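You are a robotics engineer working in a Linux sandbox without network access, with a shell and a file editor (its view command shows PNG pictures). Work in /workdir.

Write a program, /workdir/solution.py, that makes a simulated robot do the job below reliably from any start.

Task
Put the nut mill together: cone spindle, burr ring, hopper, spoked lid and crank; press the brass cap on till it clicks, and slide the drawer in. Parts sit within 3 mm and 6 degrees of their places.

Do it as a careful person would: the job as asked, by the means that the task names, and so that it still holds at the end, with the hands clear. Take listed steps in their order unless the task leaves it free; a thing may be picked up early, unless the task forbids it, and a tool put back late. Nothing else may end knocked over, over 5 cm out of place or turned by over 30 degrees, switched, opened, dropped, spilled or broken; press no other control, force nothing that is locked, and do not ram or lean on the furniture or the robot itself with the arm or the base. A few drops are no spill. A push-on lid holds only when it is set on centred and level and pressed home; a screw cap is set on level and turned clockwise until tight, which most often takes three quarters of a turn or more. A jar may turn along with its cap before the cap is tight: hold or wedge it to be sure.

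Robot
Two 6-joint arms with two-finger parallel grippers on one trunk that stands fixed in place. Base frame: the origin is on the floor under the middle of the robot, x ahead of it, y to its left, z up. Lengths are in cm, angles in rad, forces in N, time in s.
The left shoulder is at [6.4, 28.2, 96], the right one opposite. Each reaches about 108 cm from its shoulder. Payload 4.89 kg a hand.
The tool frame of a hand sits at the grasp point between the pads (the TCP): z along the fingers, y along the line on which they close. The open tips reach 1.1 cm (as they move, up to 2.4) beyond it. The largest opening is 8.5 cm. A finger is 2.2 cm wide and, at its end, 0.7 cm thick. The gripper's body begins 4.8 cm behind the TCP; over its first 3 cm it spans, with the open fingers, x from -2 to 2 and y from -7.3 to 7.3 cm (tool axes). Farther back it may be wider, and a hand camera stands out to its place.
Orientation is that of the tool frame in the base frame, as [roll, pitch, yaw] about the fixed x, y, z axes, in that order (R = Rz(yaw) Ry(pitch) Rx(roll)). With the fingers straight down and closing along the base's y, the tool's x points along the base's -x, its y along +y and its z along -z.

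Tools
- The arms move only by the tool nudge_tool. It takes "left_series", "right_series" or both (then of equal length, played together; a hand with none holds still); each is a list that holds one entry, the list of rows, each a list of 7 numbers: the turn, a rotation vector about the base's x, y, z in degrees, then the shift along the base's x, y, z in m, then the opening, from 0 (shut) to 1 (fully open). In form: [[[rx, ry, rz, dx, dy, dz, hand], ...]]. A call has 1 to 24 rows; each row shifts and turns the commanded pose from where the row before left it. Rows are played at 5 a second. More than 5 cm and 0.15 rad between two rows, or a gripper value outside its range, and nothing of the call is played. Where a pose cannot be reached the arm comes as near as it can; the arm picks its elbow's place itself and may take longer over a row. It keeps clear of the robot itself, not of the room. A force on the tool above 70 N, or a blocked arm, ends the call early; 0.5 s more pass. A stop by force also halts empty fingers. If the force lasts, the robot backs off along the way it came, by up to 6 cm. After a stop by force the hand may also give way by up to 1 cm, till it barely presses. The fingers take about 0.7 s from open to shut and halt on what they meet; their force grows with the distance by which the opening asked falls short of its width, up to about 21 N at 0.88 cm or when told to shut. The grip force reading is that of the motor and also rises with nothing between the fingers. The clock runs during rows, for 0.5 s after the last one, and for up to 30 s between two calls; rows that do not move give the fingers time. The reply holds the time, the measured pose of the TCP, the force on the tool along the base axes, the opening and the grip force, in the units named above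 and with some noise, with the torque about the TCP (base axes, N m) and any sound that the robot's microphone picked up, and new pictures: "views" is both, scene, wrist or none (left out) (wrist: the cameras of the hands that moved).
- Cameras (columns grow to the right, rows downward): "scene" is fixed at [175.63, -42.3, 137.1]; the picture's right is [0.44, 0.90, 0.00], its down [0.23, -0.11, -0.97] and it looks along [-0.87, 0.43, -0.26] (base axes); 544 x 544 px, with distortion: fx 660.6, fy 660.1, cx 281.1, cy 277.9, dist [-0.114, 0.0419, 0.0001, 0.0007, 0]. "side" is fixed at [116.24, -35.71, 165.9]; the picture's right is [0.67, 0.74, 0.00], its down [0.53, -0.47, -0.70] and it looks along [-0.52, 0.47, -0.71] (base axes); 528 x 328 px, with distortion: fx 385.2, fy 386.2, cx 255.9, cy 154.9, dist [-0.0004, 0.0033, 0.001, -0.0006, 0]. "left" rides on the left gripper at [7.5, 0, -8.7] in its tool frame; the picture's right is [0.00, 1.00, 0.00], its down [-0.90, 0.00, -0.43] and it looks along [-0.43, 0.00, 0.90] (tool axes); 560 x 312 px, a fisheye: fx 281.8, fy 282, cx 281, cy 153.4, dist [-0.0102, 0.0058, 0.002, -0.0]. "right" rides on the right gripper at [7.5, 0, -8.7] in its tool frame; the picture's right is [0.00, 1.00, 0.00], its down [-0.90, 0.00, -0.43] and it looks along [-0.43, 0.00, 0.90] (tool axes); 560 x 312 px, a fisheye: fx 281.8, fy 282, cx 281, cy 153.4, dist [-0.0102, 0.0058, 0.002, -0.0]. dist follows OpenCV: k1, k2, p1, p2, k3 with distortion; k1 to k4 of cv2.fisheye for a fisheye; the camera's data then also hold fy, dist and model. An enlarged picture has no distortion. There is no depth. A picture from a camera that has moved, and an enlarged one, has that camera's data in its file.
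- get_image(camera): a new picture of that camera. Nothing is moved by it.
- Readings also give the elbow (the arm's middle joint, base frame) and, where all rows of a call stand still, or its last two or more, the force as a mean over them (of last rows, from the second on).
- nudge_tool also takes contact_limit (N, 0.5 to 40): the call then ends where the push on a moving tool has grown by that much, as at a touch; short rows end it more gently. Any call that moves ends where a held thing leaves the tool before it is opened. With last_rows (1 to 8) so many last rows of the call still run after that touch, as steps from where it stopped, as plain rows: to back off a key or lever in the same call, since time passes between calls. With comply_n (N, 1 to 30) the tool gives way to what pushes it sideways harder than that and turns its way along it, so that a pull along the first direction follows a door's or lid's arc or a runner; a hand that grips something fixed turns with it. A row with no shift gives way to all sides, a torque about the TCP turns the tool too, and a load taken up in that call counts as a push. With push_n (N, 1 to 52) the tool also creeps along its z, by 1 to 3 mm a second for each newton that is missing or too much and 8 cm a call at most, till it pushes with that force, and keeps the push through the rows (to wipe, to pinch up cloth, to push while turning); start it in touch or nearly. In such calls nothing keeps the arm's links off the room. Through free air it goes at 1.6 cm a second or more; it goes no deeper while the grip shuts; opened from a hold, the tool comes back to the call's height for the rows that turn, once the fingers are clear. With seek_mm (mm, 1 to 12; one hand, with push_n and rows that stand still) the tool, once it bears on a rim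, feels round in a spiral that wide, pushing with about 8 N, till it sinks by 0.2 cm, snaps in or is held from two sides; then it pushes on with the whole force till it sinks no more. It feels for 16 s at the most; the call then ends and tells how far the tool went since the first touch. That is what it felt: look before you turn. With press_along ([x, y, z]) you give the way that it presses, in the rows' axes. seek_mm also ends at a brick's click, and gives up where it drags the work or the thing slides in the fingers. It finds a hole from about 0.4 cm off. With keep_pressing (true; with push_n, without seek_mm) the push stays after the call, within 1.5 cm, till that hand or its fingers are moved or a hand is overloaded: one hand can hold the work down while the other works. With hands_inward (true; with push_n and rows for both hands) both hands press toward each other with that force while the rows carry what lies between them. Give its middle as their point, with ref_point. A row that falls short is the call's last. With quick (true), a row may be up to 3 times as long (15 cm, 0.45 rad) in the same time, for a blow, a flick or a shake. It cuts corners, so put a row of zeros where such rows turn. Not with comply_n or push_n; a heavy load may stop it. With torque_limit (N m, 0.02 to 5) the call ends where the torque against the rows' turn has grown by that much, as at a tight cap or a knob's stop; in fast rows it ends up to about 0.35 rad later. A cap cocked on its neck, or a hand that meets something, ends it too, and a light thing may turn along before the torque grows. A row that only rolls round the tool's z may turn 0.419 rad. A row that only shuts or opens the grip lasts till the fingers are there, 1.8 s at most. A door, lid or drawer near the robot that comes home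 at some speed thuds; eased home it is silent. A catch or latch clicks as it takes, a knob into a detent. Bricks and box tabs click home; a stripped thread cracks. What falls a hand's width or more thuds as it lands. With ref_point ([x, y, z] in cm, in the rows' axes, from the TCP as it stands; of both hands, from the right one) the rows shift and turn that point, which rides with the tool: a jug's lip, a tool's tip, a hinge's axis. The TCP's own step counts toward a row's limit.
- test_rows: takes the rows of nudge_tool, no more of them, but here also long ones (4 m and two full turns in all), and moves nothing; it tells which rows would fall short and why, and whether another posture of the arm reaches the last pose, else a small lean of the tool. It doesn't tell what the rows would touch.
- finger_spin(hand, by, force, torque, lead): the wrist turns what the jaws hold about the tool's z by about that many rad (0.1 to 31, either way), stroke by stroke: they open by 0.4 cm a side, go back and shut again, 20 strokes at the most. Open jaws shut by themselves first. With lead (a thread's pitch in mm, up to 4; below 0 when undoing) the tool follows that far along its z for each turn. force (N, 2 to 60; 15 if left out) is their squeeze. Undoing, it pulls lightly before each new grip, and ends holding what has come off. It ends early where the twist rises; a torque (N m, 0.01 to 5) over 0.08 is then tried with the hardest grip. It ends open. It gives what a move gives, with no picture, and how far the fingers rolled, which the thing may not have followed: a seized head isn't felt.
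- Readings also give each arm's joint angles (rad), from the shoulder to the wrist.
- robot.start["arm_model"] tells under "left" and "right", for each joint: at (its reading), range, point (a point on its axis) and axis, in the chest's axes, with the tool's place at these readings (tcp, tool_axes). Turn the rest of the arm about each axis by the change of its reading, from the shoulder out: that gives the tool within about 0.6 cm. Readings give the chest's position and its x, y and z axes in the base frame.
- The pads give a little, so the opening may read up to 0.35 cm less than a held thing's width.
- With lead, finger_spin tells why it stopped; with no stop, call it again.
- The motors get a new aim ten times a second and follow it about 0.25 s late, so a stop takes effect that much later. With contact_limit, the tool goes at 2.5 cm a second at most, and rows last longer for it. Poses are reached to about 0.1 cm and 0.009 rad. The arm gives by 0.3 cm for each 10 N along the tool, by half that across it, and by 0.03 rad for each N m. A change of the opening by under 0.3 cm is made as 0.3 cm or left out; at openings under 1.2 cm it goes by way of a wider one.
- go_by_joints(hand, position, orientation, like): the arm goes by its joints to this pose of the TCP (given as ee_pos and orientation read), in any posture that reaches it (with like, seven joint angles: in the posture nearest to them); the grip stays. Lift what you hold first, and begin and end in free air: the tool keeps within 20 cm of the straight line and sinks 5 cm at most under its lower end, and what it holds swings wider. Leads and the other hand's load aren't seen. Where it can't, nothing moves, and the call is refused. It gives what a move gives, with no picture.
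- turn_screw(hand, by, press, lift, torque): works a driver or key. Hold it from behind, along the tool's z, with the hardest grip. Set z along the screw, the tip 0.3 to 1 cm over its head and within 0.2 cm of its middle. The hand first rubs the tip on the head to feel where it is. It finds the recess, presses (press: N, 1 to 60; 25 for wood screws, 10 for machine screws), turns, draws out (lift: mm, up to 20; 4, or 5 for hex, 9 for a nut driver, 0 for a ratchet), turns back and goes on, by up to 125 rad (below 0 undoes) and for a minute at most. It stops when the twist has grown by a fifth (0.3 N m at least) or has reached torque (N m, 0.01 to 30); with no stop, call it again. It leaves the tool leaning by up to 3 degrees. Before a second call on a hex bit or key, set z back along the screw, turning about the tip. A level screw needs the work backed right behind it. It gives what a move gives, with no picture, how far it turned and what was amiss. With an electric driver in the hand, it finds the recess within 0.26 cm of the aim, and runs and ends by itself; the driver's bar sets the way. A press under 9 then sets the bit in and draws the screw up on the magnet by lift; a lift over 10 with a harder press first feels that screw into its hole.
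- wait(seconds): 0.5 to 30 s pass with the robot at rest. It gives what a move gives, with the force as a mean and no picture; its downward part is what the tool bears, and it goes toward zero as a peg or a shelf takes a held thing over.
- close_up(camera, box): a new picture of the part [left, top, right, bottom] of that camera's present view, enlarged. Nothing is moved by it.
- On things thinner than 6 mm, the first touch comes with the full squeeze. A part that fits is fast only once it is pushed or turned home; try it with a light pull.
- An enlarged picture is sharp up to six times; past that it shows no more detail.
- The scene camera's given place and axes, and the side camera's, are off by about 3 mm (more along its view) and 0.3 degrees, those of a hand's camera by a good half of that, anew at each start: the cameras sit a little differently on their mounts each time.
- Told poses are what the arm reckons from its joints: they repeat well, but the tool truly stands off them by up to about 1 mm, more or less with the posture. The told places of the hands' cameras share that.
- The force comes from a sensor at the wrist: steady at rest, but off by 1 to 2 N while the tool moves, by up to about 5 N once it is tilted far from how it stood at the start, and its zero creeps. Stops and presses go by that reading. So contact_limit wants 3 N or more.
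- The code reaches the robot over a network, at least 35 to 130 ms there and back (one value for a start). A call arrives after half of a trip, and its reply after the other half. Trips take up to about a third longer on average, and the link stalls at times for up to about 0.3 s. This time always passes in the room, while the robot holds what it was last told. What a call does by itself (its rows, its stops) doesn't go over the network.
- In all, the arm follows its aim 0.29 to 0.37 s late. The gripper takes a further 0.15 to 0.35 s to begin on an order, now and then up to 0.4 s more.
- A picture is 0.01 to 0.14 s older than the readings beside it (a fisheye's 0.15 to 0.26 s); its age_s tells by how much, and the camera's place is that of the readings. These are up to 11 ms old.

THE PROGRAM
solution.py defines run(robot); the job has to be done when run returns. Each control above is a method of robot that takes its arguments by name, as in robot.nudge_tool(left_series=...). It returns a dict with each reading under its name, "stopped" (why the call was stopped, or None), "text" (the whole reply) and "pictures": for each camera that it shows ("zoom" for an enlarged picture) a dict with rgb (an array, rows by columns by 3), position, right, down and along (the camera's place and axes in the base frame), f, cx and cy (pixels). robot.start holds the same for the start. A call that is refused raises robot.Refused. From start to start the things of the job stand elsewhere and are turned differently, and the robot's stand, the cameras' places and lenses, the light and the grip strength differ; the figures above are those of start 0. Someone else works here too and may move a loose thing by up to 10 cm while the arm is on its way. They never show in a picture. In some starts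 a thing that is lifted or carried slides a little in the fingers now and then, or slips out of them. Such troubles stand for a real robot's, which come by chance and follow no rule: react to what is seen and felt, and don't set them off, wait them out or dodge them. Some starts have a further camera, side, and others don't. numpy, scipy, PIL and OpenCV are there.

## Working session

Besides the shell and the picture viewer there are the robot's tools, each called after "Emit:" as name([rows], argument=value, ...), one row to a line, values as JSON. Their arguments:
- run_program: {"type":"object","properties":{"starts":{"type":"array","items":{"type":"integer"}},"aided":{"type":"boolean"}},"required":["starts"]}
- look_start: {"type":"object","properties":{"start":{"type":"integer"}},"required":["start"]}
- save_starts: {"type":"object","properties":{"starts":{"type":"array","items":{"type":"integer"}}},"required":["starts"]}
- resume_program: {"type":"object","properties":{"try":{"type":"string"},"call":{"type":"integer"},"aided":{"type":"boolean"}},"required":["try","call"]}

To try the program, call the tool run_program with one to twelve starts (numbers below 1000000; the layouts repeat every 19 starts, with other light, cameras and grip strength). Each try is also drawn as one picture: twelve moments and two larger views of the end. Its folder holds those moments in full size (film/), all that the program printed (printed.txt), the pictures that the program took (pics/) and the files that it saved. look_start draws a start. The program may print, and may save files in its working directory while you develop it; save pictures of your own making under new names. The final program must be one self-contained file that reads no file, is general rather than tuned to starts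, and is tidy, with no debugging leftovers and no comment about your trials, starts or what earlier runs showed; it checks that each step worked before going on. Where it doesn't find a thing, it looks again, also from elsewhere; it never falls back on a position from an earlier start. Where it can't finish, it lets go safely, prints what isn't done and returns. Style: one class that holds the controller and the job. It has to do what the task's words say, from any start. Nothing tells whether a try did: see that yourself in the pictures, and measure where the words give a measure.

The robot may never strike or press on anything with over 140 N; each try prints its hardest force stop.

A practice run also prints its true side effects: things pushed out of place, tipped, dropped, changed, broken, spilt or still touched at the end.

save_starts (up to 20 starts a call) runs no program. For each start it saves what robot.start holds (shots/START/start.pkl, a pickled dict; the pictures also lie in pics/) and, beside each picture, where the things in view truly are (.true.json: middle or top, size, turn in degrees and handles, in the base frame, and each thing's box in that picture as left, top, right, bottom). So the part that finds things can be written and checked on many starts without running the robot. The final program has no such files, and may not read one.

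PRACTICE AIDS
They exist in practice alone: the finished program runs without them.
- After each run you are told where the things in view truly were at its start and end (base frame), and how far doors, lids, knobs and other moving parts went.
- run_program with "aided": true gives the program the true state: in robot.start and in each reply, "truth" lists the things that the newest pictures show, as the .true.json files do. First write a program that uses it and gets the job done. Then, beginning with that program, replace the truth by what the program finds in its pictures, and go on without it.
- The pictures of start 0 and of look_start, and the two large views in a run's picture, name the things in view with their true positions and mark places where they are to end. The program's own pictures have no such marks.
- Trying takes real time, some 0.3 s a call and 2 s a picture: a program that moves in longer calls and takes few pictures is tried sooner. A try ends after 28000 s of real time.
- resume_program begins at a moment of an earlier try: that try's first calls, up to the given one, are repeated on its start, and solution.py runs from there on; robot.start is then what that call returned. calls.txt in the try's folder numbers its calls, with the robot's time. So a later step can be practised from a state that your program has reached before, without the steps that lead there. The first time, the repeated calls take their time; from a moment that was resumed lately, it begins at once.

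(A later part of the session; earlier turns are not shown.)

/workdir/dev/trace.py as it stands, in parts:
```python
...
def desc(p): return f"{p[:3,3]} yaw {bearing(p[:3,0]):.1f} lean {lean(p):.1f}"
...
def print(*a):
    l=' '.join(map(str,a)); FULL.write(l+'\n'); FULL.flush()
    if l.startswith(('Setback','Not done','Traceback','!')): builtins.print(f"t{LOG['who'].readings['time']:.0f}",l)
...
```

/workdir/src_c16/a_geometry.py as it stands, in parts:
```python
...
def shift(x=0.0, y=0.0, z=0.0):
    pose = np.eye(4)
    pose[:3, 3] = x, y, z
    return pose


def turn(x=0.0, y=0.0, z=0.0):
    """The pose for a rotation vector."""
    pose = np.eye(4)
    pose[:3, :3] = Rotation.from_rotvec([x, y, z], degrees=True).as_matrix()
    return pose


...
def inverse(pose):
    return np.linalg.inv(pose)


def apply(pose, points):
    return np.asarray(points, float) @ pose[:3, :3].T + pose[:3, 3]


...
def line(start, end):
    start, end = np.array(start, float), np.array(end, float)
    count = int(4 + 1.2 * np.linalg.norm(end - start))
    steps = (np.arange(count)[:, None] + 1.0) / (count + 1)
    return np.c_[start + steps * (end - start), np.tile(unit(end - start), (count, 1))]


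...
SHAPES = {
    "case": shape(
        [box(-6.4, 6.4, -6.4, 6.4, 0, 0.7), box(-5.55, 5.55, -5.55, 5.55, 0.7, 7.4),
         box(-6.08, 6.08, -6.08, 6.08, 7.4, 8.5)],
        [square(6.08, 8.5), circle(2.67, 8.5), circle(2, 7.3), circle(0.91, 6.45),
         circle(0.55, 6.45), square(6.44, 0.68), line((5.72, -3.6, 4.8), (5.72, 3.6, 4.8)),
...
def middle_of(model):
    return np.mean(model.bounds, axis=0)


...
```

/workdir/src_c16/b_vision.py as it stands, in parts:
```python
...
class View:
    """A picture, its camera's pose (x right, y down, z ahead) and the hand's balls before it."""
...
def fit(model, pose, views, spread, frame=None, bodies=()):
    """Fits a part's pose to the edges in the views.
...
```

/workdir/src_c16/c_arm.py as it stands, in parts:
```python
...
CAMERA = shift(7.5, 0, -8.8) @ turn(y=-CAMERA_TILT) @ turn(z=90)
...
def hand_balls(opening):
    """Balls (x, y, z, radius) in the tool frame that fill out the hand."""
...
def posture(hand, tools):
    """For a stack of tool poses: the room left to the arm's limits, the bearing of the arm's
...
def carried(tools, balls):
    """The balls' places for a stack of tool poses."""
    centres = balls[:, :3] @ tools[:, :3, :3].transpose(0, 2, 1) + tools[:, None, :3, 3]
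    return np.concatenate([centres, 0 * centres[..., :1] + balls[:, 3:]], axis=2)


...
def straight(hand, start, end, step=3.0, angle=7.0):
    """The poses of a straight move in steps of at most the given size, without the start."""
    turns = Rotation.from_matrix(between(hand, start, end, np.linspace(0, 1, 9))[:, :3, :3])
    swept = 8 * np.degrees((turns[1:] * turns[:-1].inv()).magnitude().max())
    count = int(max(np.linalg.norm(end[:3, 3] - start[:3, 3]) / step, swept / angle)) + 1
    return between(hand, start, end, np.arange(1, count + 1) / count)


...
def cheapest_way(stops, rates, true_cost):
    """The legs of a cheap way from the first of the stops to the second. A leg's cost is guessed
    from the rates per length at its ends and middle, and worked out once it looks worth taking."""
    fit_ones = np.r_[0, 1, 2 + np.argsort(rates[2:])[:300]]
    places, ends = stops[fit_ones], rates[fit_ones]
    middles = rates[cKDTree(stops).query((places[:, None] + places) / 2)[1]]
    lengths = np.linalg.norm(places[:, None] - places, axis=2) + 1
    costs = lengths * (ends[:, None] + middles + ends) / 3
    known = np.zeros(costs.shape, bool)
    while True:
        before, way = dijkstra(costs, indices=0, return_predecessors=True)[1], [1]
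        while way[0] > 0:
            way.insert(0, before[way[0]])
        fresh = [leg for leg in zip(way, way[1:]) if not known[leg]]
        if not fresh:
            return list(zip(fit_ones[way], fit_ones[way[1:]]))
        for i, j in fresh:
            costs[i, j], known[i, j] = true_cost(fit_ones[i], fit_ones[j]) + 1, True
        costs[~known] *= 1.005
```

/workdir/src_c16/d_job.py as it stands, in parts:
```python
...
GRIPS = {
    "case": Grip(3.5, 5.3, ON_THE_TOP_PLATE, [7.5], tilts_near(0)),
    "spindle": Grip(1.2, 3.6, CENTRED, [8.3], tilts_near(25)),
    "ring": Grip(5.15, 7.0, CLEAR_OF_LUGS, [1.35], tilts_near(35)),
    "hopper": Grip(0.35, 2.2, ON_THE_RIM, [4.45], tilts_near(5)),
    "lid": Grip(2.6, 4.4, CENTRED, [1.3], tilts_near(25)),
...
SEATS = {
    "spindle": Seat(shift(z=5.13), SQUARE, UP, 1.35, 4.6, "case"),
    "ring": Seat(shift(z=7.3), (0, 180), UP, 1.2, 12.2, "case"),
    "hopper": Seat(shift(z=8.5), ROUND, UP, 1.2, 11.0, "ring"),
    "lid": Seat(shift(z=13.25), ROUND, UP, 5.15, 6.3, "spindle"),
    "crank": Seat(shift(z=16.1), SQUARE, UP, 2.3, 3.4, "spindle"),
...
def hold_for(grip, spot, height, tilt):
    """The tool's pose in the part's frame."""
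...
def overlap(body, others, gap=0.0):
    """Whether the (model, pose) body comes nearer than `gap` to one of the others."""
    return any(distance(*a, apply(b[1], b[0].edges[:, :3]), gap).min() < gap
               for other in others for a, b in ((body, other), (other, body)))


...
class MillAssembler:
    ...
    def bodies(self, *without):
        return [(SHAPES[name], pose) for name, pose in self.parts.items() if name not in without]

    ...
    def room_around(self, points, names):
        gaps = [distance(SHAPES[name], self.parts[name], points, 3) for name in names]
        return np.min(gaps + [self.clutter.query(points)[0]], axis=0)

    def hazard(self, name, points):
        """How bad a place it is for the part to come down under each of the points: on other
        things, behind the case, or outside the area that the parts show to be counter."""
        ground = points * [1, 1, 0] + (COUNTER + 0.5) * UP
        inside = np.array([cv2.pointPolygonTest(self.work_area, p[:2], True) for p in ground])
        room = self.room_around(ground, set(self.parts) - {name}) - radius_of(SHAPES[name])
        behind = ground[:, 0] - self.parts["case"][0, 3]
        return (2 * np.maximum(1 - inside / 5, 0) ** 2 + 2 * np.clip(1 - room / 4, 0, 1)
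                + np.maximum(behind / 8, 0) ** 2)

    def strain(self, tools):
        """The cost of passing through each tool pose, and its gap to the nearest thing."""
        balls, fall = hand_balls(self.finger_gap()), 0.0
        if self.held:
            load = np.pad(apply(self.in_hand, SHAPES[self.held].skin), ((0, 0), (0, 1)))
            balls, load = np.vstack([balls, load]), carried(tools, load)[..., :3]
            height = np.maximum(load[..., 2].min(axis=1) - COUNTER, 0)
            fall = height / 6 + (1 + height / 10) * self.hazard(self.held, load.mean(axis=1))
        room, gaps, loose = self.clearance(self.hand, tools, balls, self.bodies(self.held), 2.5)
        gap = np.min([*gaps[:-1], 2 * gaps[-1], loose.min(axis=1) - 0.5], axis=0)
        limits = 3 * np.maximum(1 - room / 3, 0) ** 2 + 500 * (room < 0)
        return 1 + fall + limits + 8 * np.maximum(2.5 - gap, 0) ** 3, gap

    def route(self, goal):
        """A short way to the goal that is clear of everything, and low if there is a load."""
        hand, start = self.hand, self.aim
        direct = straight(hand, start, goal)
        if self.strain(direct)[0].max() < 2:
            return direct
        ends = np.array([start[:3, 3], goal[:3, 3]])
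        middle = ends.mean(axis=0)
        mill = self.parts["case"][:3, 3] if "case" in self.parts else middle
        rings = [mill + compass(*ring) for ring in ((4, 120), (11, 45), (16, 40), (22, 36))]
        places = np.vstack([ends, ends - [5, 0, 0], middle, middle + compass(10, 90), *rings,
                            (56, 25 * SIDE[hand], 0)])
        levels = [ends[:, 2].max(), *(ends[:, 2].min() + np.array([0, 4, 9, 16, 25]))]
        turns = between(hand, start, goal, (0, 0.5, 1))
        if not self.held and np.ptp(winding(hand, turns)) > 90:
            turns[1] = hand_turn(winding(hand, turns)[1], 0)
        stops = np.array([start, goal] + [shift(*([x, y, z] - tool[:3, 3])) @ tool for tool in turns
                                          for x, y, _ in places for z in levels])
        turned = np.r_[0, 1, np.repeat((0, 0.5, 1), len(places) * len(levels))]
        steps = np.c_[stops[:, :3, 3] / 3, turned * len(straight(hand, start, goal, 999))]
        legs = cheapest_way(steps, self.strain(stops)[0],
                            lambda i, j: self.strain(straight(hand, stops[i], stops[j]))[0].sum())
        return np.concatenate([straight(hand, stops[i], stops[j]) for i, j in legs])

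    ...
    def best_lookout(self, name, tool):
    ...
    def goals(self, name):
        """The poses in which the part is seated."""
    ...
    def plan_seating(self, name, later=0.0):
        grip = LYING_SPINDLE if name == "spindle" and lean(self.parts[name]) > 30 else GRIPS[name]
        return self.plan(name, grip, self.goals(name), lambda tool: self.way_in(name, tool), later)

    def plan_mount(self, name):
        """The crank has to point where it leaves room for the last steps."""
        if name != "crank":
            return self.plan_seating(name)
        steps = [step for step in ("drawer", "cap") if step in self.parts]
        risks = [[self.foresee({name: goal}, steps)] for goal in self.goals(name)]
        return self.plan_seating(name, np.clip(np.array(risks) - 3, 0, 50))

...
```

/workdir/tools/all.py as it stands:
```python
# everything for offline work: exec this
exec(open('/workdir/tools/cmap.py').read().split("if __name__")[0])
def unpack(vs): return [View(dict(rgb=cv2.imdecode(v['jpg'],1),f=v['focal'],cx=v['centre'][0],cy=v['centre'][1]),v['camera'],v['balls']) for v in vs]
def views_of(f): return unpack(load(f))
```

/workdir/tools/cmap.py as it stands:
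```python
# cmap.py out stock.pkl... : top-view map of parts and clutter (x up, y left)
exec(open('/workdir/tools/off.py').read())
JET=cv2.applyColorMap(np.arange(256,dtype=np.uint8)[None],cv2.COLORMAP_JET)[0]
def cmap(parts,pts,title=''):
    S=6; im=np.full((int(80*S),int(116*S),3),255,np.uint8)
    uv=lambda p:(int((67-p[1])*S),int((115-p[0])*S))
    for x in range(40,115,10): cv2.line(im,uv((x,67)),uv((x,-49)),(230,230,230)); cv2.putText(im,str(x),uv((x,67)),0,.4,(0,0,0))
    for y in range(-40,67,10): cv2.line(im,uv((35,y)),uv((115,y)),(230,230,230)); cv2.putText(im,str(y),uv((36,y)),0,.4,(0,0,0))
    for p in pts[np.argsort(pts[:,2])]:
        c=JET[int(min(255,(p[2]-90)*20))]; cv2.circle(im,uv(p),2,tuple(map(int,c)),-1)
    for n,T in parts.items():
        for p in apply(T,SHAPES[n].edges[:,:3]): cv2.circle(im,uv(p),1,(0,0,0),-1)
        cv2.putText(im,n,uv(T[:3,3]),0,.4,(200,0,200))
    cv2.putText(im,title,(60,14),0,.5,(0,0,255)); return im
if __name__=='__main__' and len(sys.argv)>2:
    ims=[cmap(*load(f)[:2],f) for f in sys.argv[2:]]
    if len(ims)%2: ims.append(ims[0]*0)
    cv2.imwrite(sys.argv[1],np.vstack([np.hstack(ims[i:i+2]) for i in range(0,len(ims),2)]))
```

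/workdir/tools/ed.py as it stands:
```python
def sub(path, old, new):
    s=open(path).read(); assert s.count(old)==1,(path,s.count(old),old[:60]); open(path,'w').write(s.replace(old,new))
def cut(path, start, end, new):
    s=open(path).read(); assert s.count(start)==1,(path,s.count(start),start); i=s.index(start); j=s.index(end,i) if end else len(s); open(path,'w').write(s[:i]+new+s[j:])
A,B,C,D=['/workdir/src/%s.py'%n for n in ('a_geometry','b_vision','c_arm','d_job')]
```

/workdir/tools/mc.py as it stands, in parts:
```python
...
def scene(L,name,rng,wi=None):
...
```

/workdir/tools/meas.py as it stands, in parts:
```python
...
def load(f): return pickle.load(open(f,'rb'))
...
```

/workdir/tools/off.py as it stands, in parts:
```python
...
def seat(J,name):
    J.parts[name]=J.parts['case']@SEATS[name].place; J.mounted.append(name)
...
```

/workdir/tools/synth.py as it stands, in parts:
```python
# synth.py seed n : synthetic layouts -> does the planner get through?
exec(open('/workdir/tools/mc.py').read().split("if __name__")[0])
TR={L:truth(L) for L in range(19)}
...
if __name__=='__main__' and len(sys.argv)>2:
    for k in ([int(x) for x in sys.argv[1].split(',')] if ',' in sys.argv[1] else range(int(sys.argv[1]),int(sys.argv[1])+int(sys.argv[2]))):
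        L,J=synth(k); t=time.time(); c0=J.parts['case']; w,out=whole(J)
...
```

View /tmp/v.png

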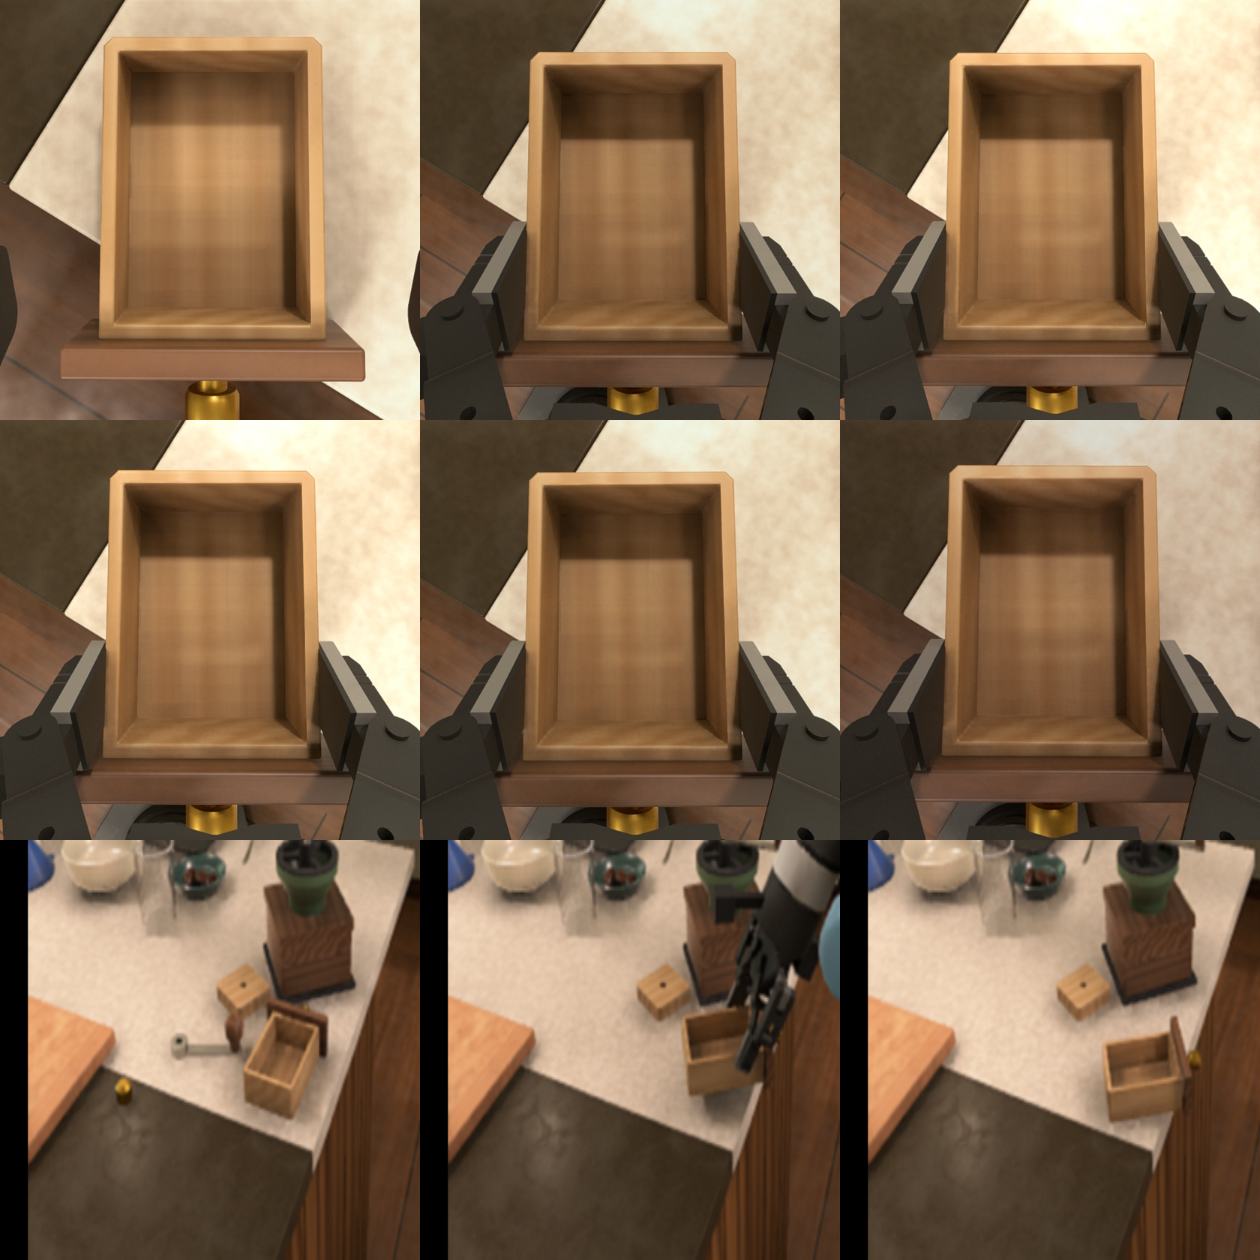

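```bash
cd /workdir; export OMP_NUM_THREADS=1; cat > tools/r221.py <<'E'
exec(open('/workdir/tools/all.py').read())
import json
ST=load('/workdir/tools/stands.pkl')
def view(n):
    d=json.load(open(f'/workdir/runs/050_start221/pics/{n}_zoom.json')); cam=shift(*d['position']); cam[:3,:3]=Rotation.from_matrix(np.c_[d['right'],d['down'],d['along']]).as_matrix()
    d['rgb']=cv2.imread(f'/workdir/runs/050_start221/pics/{n}_zoom.png')[...,::-1]; tool=cam@inverse(CAMERA)
    return View(d,cam,carried(tool[None],hand_balls(7.2))[0]),tool
L=221%19; J=job(L); J.clutter=cKDTree(ST[L][1]); J.work_area=ST[L][2]
for n in list(SEATS)[:-1]: seat(J,n)
J.parts['crank']=shift(*J.parts['crank'][:3,3])@turn(z=-171)
v,tool=view(499); J.hand='left'; J.aim=tool; J.readings['left_opening']=7.2
best=max((fit(SHAPES['drawer'],tool@inverse(hold_for(GRIPS['drawer'],s,1.7,t)),[v],(.3,.3,.3,3,3,3)) for s in GRIPS['drawer'].spots for t in (25,30)),key=lambda f:f.support)
J.parts['drawer']=best.pose; J.held='drawer'; J.in_hand=inverse(tool)@best.pose
goal=J.best_lookout('drawer',J.goals('drawer')[0]@inverse(J.in_hand))
if __name__=='__main__':
    print(desc(best.pose),best.support,'case',desc(J.parts['case']))
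    r=J.route(goal); c,g=J.strain(r)
    for T,ci,gi in zip(r,c,g): print(desc(T@J.in_hand),'cost %.1f gap %.1f'%(ci,gi))
E
timeout 300 python3 -u tools/r221.py
```

```text
[63.42 26.31 92.92] yaw -149.2 lean 0.2 0.9780481457710266 case [69.7  6.5 90. ] yaw -144.0 lean 0.0
[60.88 26.42 92.92] yaw -146.6 lean 0.1 cost 9.4 gap 5.8
[58.34 26.54 92.91] yaw -144.0 lean 0.0 cost 14.4 gap 5.8
[58.28 26.52 92.91] yaw -144.0 lean 0.0 cost 14.6 gap 5.8
[58.12 23.52 92.91] yaw -144.0 lean 0.0 cost 14.1 gap 5.8
[57.96 20.53 92.91] yaw -144.0 lean 0.0 cost 13.8 gap 5.1
[57.8  17.53 92.91] yaw -144.0 lean 0.0 cost 14.3 gap 3.3
[57.64 14.54 92.91] yaw -144.0 lean 0.0 cost 15.4 gap 2.6
[57.48 11.55 92.91] yaw -144.0 lean 0.0 cost 17.8 gap 1.9
[57.32  8.55 92.91] yaw -144.0 lean 0.0 cost 176.1 gap -0.2
[57.16  5.56 92.91] yaw -144.0 lean 0.0 cost 77.9 gap 0.5
[57.    2.56 92.91] yaw -144.0 lean 0.0 cost 16.6 gap 2.1
[57.85  0.53 93.53] yaw -144.0 lean 0.0 cost 15.0 gap 2.4
[58.7  -1.49 94.14] yaw -144.0 lean 0.0 cost 13.7 gap 2.6
```

```bash
cd /workdir; grep -H "ROUTE gap" runs/0[34]*/log.txt | awk '{print $1,$4,$7,$9}' | sed 's/runs.//; s/.log.txt://' | grep "^03[3-9]\|^04" | tr '\n' ';' | cut -c1-3000
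```

```text
034_start139 0.0 25/26 None;034_start139 -0.8 34/35 None;034_start139 -0.9 0/12 None;035_start139 -0.5 11/12 None;035_start139 0.1 0/47 cap;041_start2 -0.9 46/47 None;041_start2 -1.2 8/9 None;041_start2 -1.1 8/9 None;041_start2 -1.0 8/9 None;045_start179 0.4 11/12 spindle;
```

```bash
cd /workdir; export OMP_NUM_THREADS=1; python3 - <<'E'
exec(open('/workdir/tools/ed.py').read())
sub(D,'''        limits = 3 * np.maximum(1 - room / 3, 0) ** 2 + 500 * (room < 0)
        return 1 + fall + limits + 8 * np.maximum(2.5 - gap, 0) ** 3, gap
''','''        limits = 3 * np.maximum(1 - room / 3, 0) ** 2 + 5000 * (room < 0)
        nearness = 8 * np.maximum(2.5 - gap, 0) ** 3 + 1000 * np.maximum(1.2 - gap, 0) ** 2
        return 1 + fall + limits + nearness, gap
''')
E
timeout 300 python3 -u tools/r221.py | cut -c1-80
cat > tools/routes.py <<'E'
# routes.py seed n : loaded routes from random fallen places, old vs new strain
exec(open('/workdir/tools/mc.py').read().split("if __name__")[0])
import textwrap
old=open('/workdir/src_c16/d_job.py').read(); i=old.index('    def strain('); ns=dict(globals()); exec(textwrap.dedent(old[i:old.index('    def route(')]),ns); OLD=ns['strain']; NEW=MillAssembler.strain
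def fine(J,r):
    t=np.concatenate([straight(J.hand,a,b,0.7,3) for a,b in zip([J.aim,*r],r)]); g=NEW(J,t)[1]
    return g, posture(J.hand,t)[0].min()
for k in range(int(sys.argv[1]),int(sys.argv[1])+int(sys.argv[2])):
    rng=np.random.default_rng(k); name=(list(SEATS)[1:]+['drawer','drawer'])[k%8]; L=int(rng.integers(19))
    J=scene(L,name,rng,0); m=SHAPES[name]
    for _ in range(100):
        T=shift(*J.parts['case'][:2,3]+rng.uniform(-28,28,2),90)@turn(z=rng.uniform(0,360))
        if J.room_around(apply(T,m.skin),set(J.parts)-{name}).min()>1 and not overlap((m,T),J.bodies(name)) and -6<cv2.pointPolygonTest(J.work_area,tuple(T[:2,3]),True)<3: J.parts[name]=T; break
    p=J.plan_seating(name)
    if p.cost>12: continue
    J.hand=p.hand; J.aim=shift(z=3)@J.parts[name]@p.hold; J.readings[p.hand+'_opening']=p.grip.width; J.held=name; J.in_hand=inverse(p.hold)
    goal=J.best_lookout(name,p.goal@p.hold); out=[]
    for f in (OLD,NEW):
        MillAssembler.strain=f; t=time.time(); r=J.route(goal); t=time.time()-t; g,room=fine(J,r)
        out.append((g.min(),'gap %.1f (ends %.1f %.1f) room %.1f n %d top %.0f %.1fs'%(g.min(),g[0],g[-1],room,len(r),r[:,2,3].max(),t)))
    MillAssembler.strain=NEW
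    print('LOW' if min(out)[0]<1 else 'ok ',k,L,name,'|',out[0][1],'|',out[1][1],flush=True)
E
(timeout 330 python3 -u tools/routes.py 0 400 > /tmp/r0.txt 2>&1 &); timeout 330 python3 -u tools/routes.py 1000 400 > /tmp/r1.txt 2>&1; cat /tmp/r[01].txt | wc -l; cat /tmp/r[01].txt | grep -v "^ok" | cut -c1-200 | head -40
```

```text
[63.42 26.31 92.92] yaw -149.2 lean 0.2 0.9780481457710266 case [69.7  6.5 90. ]
[61.14 24.94 92.92] yaw -148.5 lean 0.2 cost 8.7 gap 5.8
[58.86 23.58 92.92] yaw -147.9 lean 0.1 cost 12.7 gap 5.8
[56.59 22.22 92.92] yaw -147.2 lean 0.1 cost 17.7 gap 5.8
[54.31 20.86 92.92] yaw -146.6 lean 0.1 cost 23.7 gap 5.8
[54.38 20.75 92.92] yaw -149.2 lean 0.2 cost 23.8 gap 5.8
[54.77 18.12 92.92] yaw -149.2 lean 0.2 cost 21.9 gap 5.8
[55.17 15.5  92.92] yaw -149.2 lean 0.2 cost 20.4 gap 5.3
[55.56 12.87 92.92] yaw -149.2 lean 0.2 cost 19.8 gap 3.1
[55.96 10.24 92.92] yaw -149.2 lean 0.2 cost 29.4 gap 1.4
[56.35  7.61 92.92] yaw -149.2 lean 0.2 cost 875.3 gap 0.3
[56.75  4.98 92.92] yaw -149.2 lean 0.2 cost 33.7 gap 1.2
[57.14  2.35 92.92] yaw -149.2 lean 0.2 cost 17.3 gap 2.0
[57.08  2.46 92.92] yaw -146.6 lean 0.1 cost 16.9 gap 2.1
[57.89  0.48 93.53] yaw -145.3 lean 0.0 cost 15.0 gap 2.3
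[58.7  -1.49 94.14] yaw -144.0 lean 0.0 cost 13.7 gap 2.6
123
LOW 5 12 drawer | gap 0.1 (ends 6.0 2.6) room 2.2 n 62 top 98 1.3s | gap 0.8 (ends 6.0 2.6) room 2.2 n 63 top 98 1.4s
LOW 17 14 hopper | gap 0.7 (ends 0.7 5.0) room 5.1 n 12 top 117 0.5s | gap 0.7 (ends 0.7 5.0) room 5.1 n 14 top 117 0.6s
LOW 19 11 crank | gap 0.4 (ends 2.5 1.3) room 5.3 n 12 top 112 0.3s | gap 1.3 (ends 2.5 1.3) room 3.2 n 14 top 112 0.3s
LOW 24 7 ring | gap 0.1 (ends 2.5 2.5) room 1.0 n 10 top 113 0.4s | gap 1.5 (ends 2.5 2.5) room 0.7 n 14 top 113 0.4s
LOW 31 10 drawer | gap 1.0 (ends 6.0 2.6) room 4.7 n 71 top 101 1.6s | gap 1.5 (ends 6.0 2.6) room 4.7 n 63 top 101 2.6s
LOW 47 1 drawer | gap 0.6 (ends 1.5 2.6) room 2.5 n 13 top 98 4.0s | gap 0.8 (ends 1.2 2.6) room 1.8 n 15 top 98 5.8s
LOW 59 14 crank | gap 1.0 (ends 6.2 1.3) room 1.6 n 17 top 112 2.6s | gap 1.3 (ends 6.2 1.3) room 1.8 n 16 top 112 2.5s
LOW 1021 3 drawer | gap -0.0 (ends 6.0 2.6) room 2.5 n 16 top 98 1.7s | gap 2.1 (ends 6.0 2.6) room 2.5 n 16 top 98 3.8s
LOW 1024 10 ring | gap 0.8 (ends 1.0 3.2) room 7.3 n 10 top 113 0.4s | gap 1.0 (ends 1.0 3.2) room 7.4 n 9 top 113 0.5s
LOW 1034 11 lid | gap 0.9 (ends 1.0 1.5) room 4.6 n 14 top 113 0.7s | gap 0.9 (ends 1.0 1.5) room 4.6 n 15 top 113 0.6s
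LOW 1047 2 drawer | gap 0.7 (ends 5.6 2.6) room 1.6 n 16 top 98 1.3s | gap 2.5 (ends 5.6 2.6) room 1.6 n 21 top 98 1.5s
LOW 1066 18 lid | gap 0.9 (ends 1.3 1.5) room 12.0 n 17 top 113 1.4s | gap 0.9 (ends 1.3 1.5) room 12.0 n 17 top 113 1.5s
```

```bash
cd /workdir; export OMP_NUM_THREADS=1; python3 - <<'E'
exec(open('/workdir/tools/ed.py').read())
sub(D,'''        return (2 * np.maximum(1 - inside / 5, 0) ** 2 + 2 * np.clip(1 - room / 4, 0, 1)
                + np.maximum(behind / 8, 0) ** 2)
''','''        return (np.interp(inside, (-25, -5, -2.5, 0, 2.5, 5), (12, 8, 4.5, 2, 0.5, 0))
                + 2 * np.clip(1 - room / 4, 0, 1) + np.maximum(behind / 8, 0) ** 2)
''')
s=open('/workdir/tools/routes.py').read()
s=s.replace("i=old.index('    def strain(')","i=old.index('    def hazard(')").replace("OLD=ns['strain']; NEW=MillAssembler.strain","OLD=ns['strain']; NEW=MillAssembler.strain; HZ={OLD:ns['hazard'],NEW:MillAssembler.hazard}")
s=s.replace("MillAssembler.strain=f;","MillAssembler.strain=f; MillAssembler.hazard=HZ[f];")
s=s.replace("for k in range(int(sys.argv[1]),int(sys.argv[1])+int(sys.argv[2])):","for k in ([int(x) for x in sys.argv[1].split(',')] if ',' in sys.argv[1] else range(int(sys.argv[1]),int(sys.argv[1])+int(sys.argv[2]))):")
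s=s.replace("out.append((g.min(),'gap %.1f (ends %.1f %.1f) room %.1f n %d top %.0f %.1fs'%(g.min(),g[0],g[-1],room,len(r),r[:,2,3].max(),t)))","o=min(cv2.pointPolygonTest(J.work_area,tuple(apply(T@J.in_hand,middle_of(m))[:2]),True) for T in r); out.append((g.min(),'gap %.1f (ends %.1f %.1f) room %.1f n %d top %.0f out %.0f %.1fs'%(g.min(),g[0],g[-1],room,len(r),r[:,2,3].max(),o,t)))")
open('/workdir/tools/routes.py','w').write(s)
E
timeout 300 python3 -u tools/r221.py | cut -c1-80 | awk 'NR%2==0';  timeout 300 python3 -u tools/routes.py 5,17,19,24,31,47,59,1021,1024,1034,1047,1066
```

```text
[62.15 23.73 92.92] yaw -148.7 lean 0.2 cost 6.9 gap 5.5
[59.61 18.56 92.92] yaw -147.6 lean 0.1 cost 11.1 gap 3.1
[57.08 13.4  92.92] yaw -146.6 lean 0.1 cost 14.2 gap 2.7
[52.43  9.75 92.92] yaw -146.6 lean 0.1 cost 13.3 gap 2.8
[51.03  5.55 92.92] yaw -146.6 lean 0.1 cost 13.7 gap 4.8
[52.85  0.78 92.92] yaw -146.6 lean 0.1 cost 13.3 gap 5.8
[56.23 -1.55 93.53] yaw -145.3 lean 0.0 cost 13.1 gap 4.5
LOW 5 12 drawer | gap 0.1 (ends 6.0 2.6) room 2.2 n 62 top 98 out -9 1.5s | gap 1.9 (ends 6.0 2.6) room 2.2 n 61 top 98 out -13 1.1s
LOW 17 14 hopper | gap 0.7 (ends 0.7 5.0) room 5.1 n 12 top 117 out -1 1.6s | gap 0.7 (ends 0.7 5.0) room 5.1 n 14 top 117 out -1 0.8s
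LOW 19 11 crank | gap 0.4 (ends 2.5 1.3) room 5.3 n 12 top 112 out -1 0.5s | gap 1.3 (ends 2.5 1.3) room 3.2 n 14 top 112 out -1 0.5s
LOW 24 7 ring | gap 0.1 (ends 2.5 2.5) room 1.0 n 10 top 113 out -4 0.6s | gap 1.5 (ends 2.5 2.5) room 0.7 n 14 top 113 out -5 0.8s
LOW 31 10 drawer | gap 1.0 (ends 6.0 2.6) room 4.7 n 71 top 101 out -2 2.5s | gap 1.5 (ends 6.0 2.6) room 4.7 n 63 top 101 out -2 3.9s
LOW 47 1 drawer | gap 0.6 (ends 1.5 2.6) room 2.5 n 13 top 98 out -0 3.0s | gap 0.8 (ends 1.2 2.6) room 1.8 n 15 top 98 out -3 4.6s
LOW 59 14 crank | gap 1.0 (ends 6.2 1.3) room 1.6 n 17 top 112 out 1 1.7s | gap 1.3 (ends 6.2 1.3) room 1.8 n 16 top 112 out 1 1.9s
LOW 1021 3 drawer | gap -0.0 (ends 6.0 2.6) room 2.5 n 16 top 98 out -4 3.7s | gap 2.1 (ends 6.0 2.6) room 2.5 n 16 top 98 out -6 5.7s
LOW 1024 10 ring | gap 0.8 (ends 1.0 3.2) room 7.3 n 10 top 113 out 1 0.7s | gap 1.0 (ends 1.0 3.2) room 7.4 n 9 top 113 out 1 0.6s
LOW 1034 11 lid | gap 0.9 (ends 1.0 1.5) room 4.6 n 14 top 113 out -5 1.1s | gap 0.9 (ends 1.0 1.5) room 4.6 n 15 top 113 out -5 1.4s
LOW 1047 2 drawer | gap 0.7 (ends 5.6 2.6) room 1.6 n 16 top 98 out 0 1.4s | gap 2.5 (ends 5.5 2.6) room 1.6 n 22 top 98 out -0 1.9s
LOW 1066 18 lid | gap 0.9 (ends 1.3 1.5) room 12.0 n 17 top 113 out -5 1.3s | gap 0.9 (ends 1.3 1.5) room 12.0 n 17 top 113 out -5 1.3s
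```

```bash
cd /workdir; export OMP_NUM_THREADS=1; cat > tools/routes2.py <<'E'
# routes2.py L.. : normal loaded routes, old vs new
exec(open('/workdir/tools/routes.py').read().split("for k in ([int")[0])
for L in map(int,sys.argv[1:]):
    J=job(L); J.parts=dict(ST[L][0]); J.clutter=cKDTree(ST[L][1]); J.work_area=ST[L][2]; line=[]
    for name in SEATS:
        p=J.plan_mount(name); m=SHAPES[name]
        J.hand=p.hand; J.aim=shift(z=3)@J.parts[name]@p.hold; J.readings[p.hand+'_opening']=p.grip.width; J.held=name; J.in_hand=inverse(p.hold)
        goal=J.best_lookout(name,p.goal@p.hold); out=[]
        for f in (OLD,NEW):
            MillAssembler.strain=f; MillAssembler.hazard=HZ[f]; r=J.route(goal); g,room=fine(J,r)
            o=np.array([cv2.pointPolygonTest(J.work_area,tuple(apply(T@J.in_hand,middle_of(m))[:2]),True) for T in r])
            out.append('g%.1f o%.0f/%d n%d'%(g.min(),o.min(),(o<-2).sum(),len(r)))
        if out[0]!=out[1] or g.min()<1.2: line.append(name+' '+' -> '.join(out))
        J.held=None; J.parts[name]=p.goal; J.mounted.append(name)
    print(L,' | '.join(line),flush=True)
E
(timeout 500 python3 -u tools/routes2.py 0 1 2 3 4 5 6 7 8 > /tmp/r0.txt 2>&1 &); timeout 500 python3 -u tools/routes2.py 9 10 11 12 13 14 15 16 17 18 > /tmp/r1.txt 2>&1; sleep 5; cat /tmp/r[01].txt | cut -c1-250
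```

```text
0 ring g2.4 o3/0 n13 -> g2.1 o3/0 n11 | lid g1.2 o4/0 n13 -> g1.2 o4/0 n13
1 drawer g0.5 o0/0 n25 -> g0.5 o0/0 n25
2 spindle g1.0 o11/0 n10 -> g1.0 o11/0 n10 | lid g1.2 o5/0 n15 -> g1.2 o5/0 n15 | crank g1.5 o2/0 n14 -> g1.3 o2/0 n18 | cap g1.0 o3/0 n11 -> g1.4 o3/0 n12 | drawer g1.2 o0/0 n15 -> g2.6 o-7/5 n12
3 spindle g1.1 o5/0 n8 -> g1.1 o5/0 n8 | cap g1.1 o2/0 n14 -> g1.1 o2/0 n14
4 lid g1.2 o3/0 n13 -> g1.2 o3/0 n13 | crank g1.3 o3/0 n22 -> g1.3 o3/0 n20
5 lid g1.2 o6/0 n12 -> g1.2 o5/0 n13 | crank g1.1 o3/0 n13 -> g1.1 o3/0 n13
6 ring g1.0 o2/0 n11 -> g1.1 o2/0 n12 | lid g1.1 o5/0 n12 -> g1.1 o5/0 n12 | cap g1.0 o1/0 n8 -> g1.0 o1/0 n8
7 crank g1.1 o2/0 n9 -> g1.1 o2/0 n9
8 ring g1.7 o2/0 n12 -> g1.8 o2/0 n10 | crank g1.1 o5/0 n16 -> g1.1 o5/0 n16
9 cap g1.1 o2/0 n15 -> g1.1 o2/0 n15
10 lid g1.2 o5/0 n14 -> g1.2 o5/0 n14 | crank g0.9 o1/0 n28 -> g0.9 o1/0 n28
11 
12 drawer g0.9 o-9/11 n23 -> g1.9 o-9/12 n22
13 
14 
15 lid g1.2 o6/0 n13 -> g1.2 o6/0 n13
16 lid g1.0 o5/0 n14 -> g1.0 o5/0 n14
17 spindle g1.1 o6/0 n11 -> g1.1 o6/0 n11 | ring g2.5 o2/0 n17 -> g1.2 o5/0 n11 | lid g1.1 o6/0 n12 -> g1.1 o6/0 n12 | crank g1.3 o2/0 n14 -> g1.1 o2/0 n13 | cap g1.2 o3/0 n14 -> g1.2 o3/0 n14
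18 lid g1.2 o6/0 n13 -> g1.2 o6/0 n13 | drawer g1.0 o1/0 n17 -> g1.0 o1/0 n15
```

```bash
cd /workdir; export OMP_NUM_THREADS=1; python3 - <<'E'
exec(open('/workdir/tools/ed.py').read())
sub(D,'''        return (np.interp(inside, (-25, -5, -2.5, 0, 2.5, 5), (12, 8, 4.5, 2, 0.5, 0))
                + 2 * np.clip(1 - room / 4, 0, 1) + np.maximum(behind / 8, 0) ** 2)
''','''        return (2 * np.maximum(1 - inside / 5, 0) ** 2 + 2 * np.clip(1 - room / 4, 0, 1)
                + np.maximum(behind / 8, 0) ** 2)
''')
sub(C,"fit_ones = np.r_[0, 1, 2 + np.argsort(rates[2:])[:300]]","fit_ones = np.r_[0, 1, 2 + np.flatnonzero(rates[2:] < 100)]")
s=open('/workdir/tools/routes.py').read()
s=s.replace("def fine(","oc=open('/workdir/src_c16/c_arm.py').read(); exec(oc[oc.index('def cheapest_way'):],ns); CW={OLD:ns['cheapest_way'],NEW:cheapest_way}\ndef fine(")
s=s.replace("MillAssembler.hazard=HZ[f];","MillAssembler.hazard=HZ[f]; cheapest_way=CW[f];")
open('/workdir/tools/routes.py','w').write(s)
s=open('/workdir/tools/routes2.py').read().replace("MillAssembler.hazard=HZ[f];","MillAssembler.hazard=HZ[f]; cheapest_way=CW[f];")
open('/workdir/tools/routes2.py','w').write(s)
E
(timeout 300 python3 -u tools/routes2.py 2 12 17 1 > /tmp/r0.txt 2>&1 &); time timeout 300 python3 -u tools/r221.py | cut -c1-80 | awk 'NR%2==0';  timeout 300 python3 -u tools/routes.py 5,19,24,31,47,1021,1047 | cut -d'|' -f1,3; sleep 20; cat /tmp/r0.txt | grep -o "^[0-9]* \|drawer.*"
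```

```text
[62.13 23.75 92.92] yaw -148.1 lean 0.1 cost 6.9 gap 5.5
[59.57 18.63 92.91] yaw -146.1 lean 0.1 cost 11.0 gap 3.0
[57.   13.51 92.91] yaw -144.0 lean 0.0 cost 16.8 gap 2.6
[55.9   8.51 92.91] yaw -144.0 lean 0.0 cost 454.3 gap 0.6
[54.8   3.51 92.91] yaw -144.0 lean 0.0 cost 20.9 gap 2.8
[53.7  -1.49 92.91] yaw -144.0 lean 0.0 cost 25.4 gap 5.8
[58.7  -1.49 94.14] yaw -144.0 lean 0.0 cost 13.7 gap 2.6
LOW 5 12 drawer | gap 0.8 (ends 6.0 2.6) room 2.2 n 63 top 98 out -9 4.5s
LOW 19 11 crank | gap 1.3 (ends 2.5 1.3) room 3.2 n 14 top 112 out -1 0.8s
LOW 24 7 ring | gap 1.5 (ends 2.5 2.5) room 0.7 n 14 top 113 out -5 0.9s
LOW 31 10 drawer | gap 1.5 (ends 6.0 2.6) room 4.7 n 63 top 101 out -2 4.1s
LOW 47 1 drawer | gap 0.8 (ends 1.2 2.6) room 1.8 n 15 top 98 out -3 5.3s
LOW 1021 3 drawer | gap 2.1 (ends 6.0 2.6) room 2.5 n 16 top 98 out -6 6.2s
LOW 1047 2 drawer | gap 2.5 (ends 5.6 2.6) room 1.6 n 21 top 98 out -0 1.5s
2 
drawer g1.2 o0/0 n15 -> g1.2 o0/0 n15
12 
drawer g0.9 o-9/11 n23 -> g0.9 o-9/11 n23
17 
real	0m10.664s
user	0m9.255s
sys	0m1.196s
```

```bash
cd /workdir; ls; diff -r src src_c16; cat tools/r221.py; wc -l src/*.py
```

```text
dev
dev.sh
mk.sh
pics
runs
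shots
solution.py
src
src_c10
src_c11
src_c12
src_c13
src_c14
src_c15
src_c16
src_c4
src_c5
src_c7
src_c8
src_c9
start0
tools
diff -r src/c_arm.py src_c16/c_arm.py
111c111
<     fit_ones = np.r_[0, 1, 2 + np.flatnonzero(rates[2:] < 100)]
---
>     fit_ones = np.r_[0, 1, 2 + np.argsort(rates[2:])[:300]]
diff -r src/d_job.py src_c16/d_job.py
290,292c290,291
<         limits = 3 * np.maximum(1 - room / 3, 0) ** 2 + 5000 * (room < 0)
<         nearness = 8 * np.maximum(2.5 - gap, 0) ** 3 + 1000 * np.maximum(1.2 - gap, 0) ** 2
<         return 1 + fall + limits + nearness, gap
---
>         limits = 3 * np.maximum(1 - room / 3, 0) ** 2 + 500 * (room < 0)
>         return 1 + fall + limits + 8 * np.maximum(2.5 - gap, 0) ** 3, gap
exec(open('/workdir/tools/all.py').read())
import json
ST=load('/workdir/tools/stands.pkl')
def view(n):
    d=json.load(open(f'/workdir/runs/050_start221/pics/{n}_zoom.json')); cam=shift(*d['position']); cam[:3,:3]=Rotation.from_matrix(np.c_[d['right'],d['down'],d['along']]).as_matrix()
    d['rgb']=cv2.imread(f'/workdir/runs/050_start221/pics/{n}_zoom.png')[...,::-1]; tool=cam@inverse(CAMERA)
    return View(d,cam,carried(tool[None],hand_balls(7.2))[0]),tool
L=221%19; J=job(L); J.clutter=cKDTree(ST[L][1]); J.work_area=ST[L][2]
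for n in list(SEATS)[:-1]: seat(J,n)
J.parts['crank']=shift(*J.parts['crank'][:3,3])@turn(z=-171)
v,tool=view(499); J.hand='left'; J.aim=tool; J.readings['left_opening']=7.2
best=max((fit(SHAPES['drawer'],tool@inverse(hold_for(GRIPS['drawer'],s,1.7,t)),[v],(.3,.3,.3,3,3,3)) for s in GRIPS['drawer'].spots for t in (25,30)),key=lambda f:f.support)
J.parts['drawer']=best.pose; J.held='drawer'; J.in_hand=inverse(tool)@best.pose
goal=J.best_lookout('drawer',J.goals('drawer')[0]@inverse(J.in_hand))
if __name__=='__main__':
    print(desc(best.pose),best.support,'case',desc(J.parts['case']))
    r=J.route(goal); c,g=J.strain(r)
    for T,ci,gi in zip(r,c,g): print(desc(T@J.in_hand),'cost %.1f gap %.1f'%(ci,gi))
  343 src/a_geometry.py
  319 src/b_vision.py
  127 src/c_arm.py
 1177 src/d_job.py
 1966 total
```

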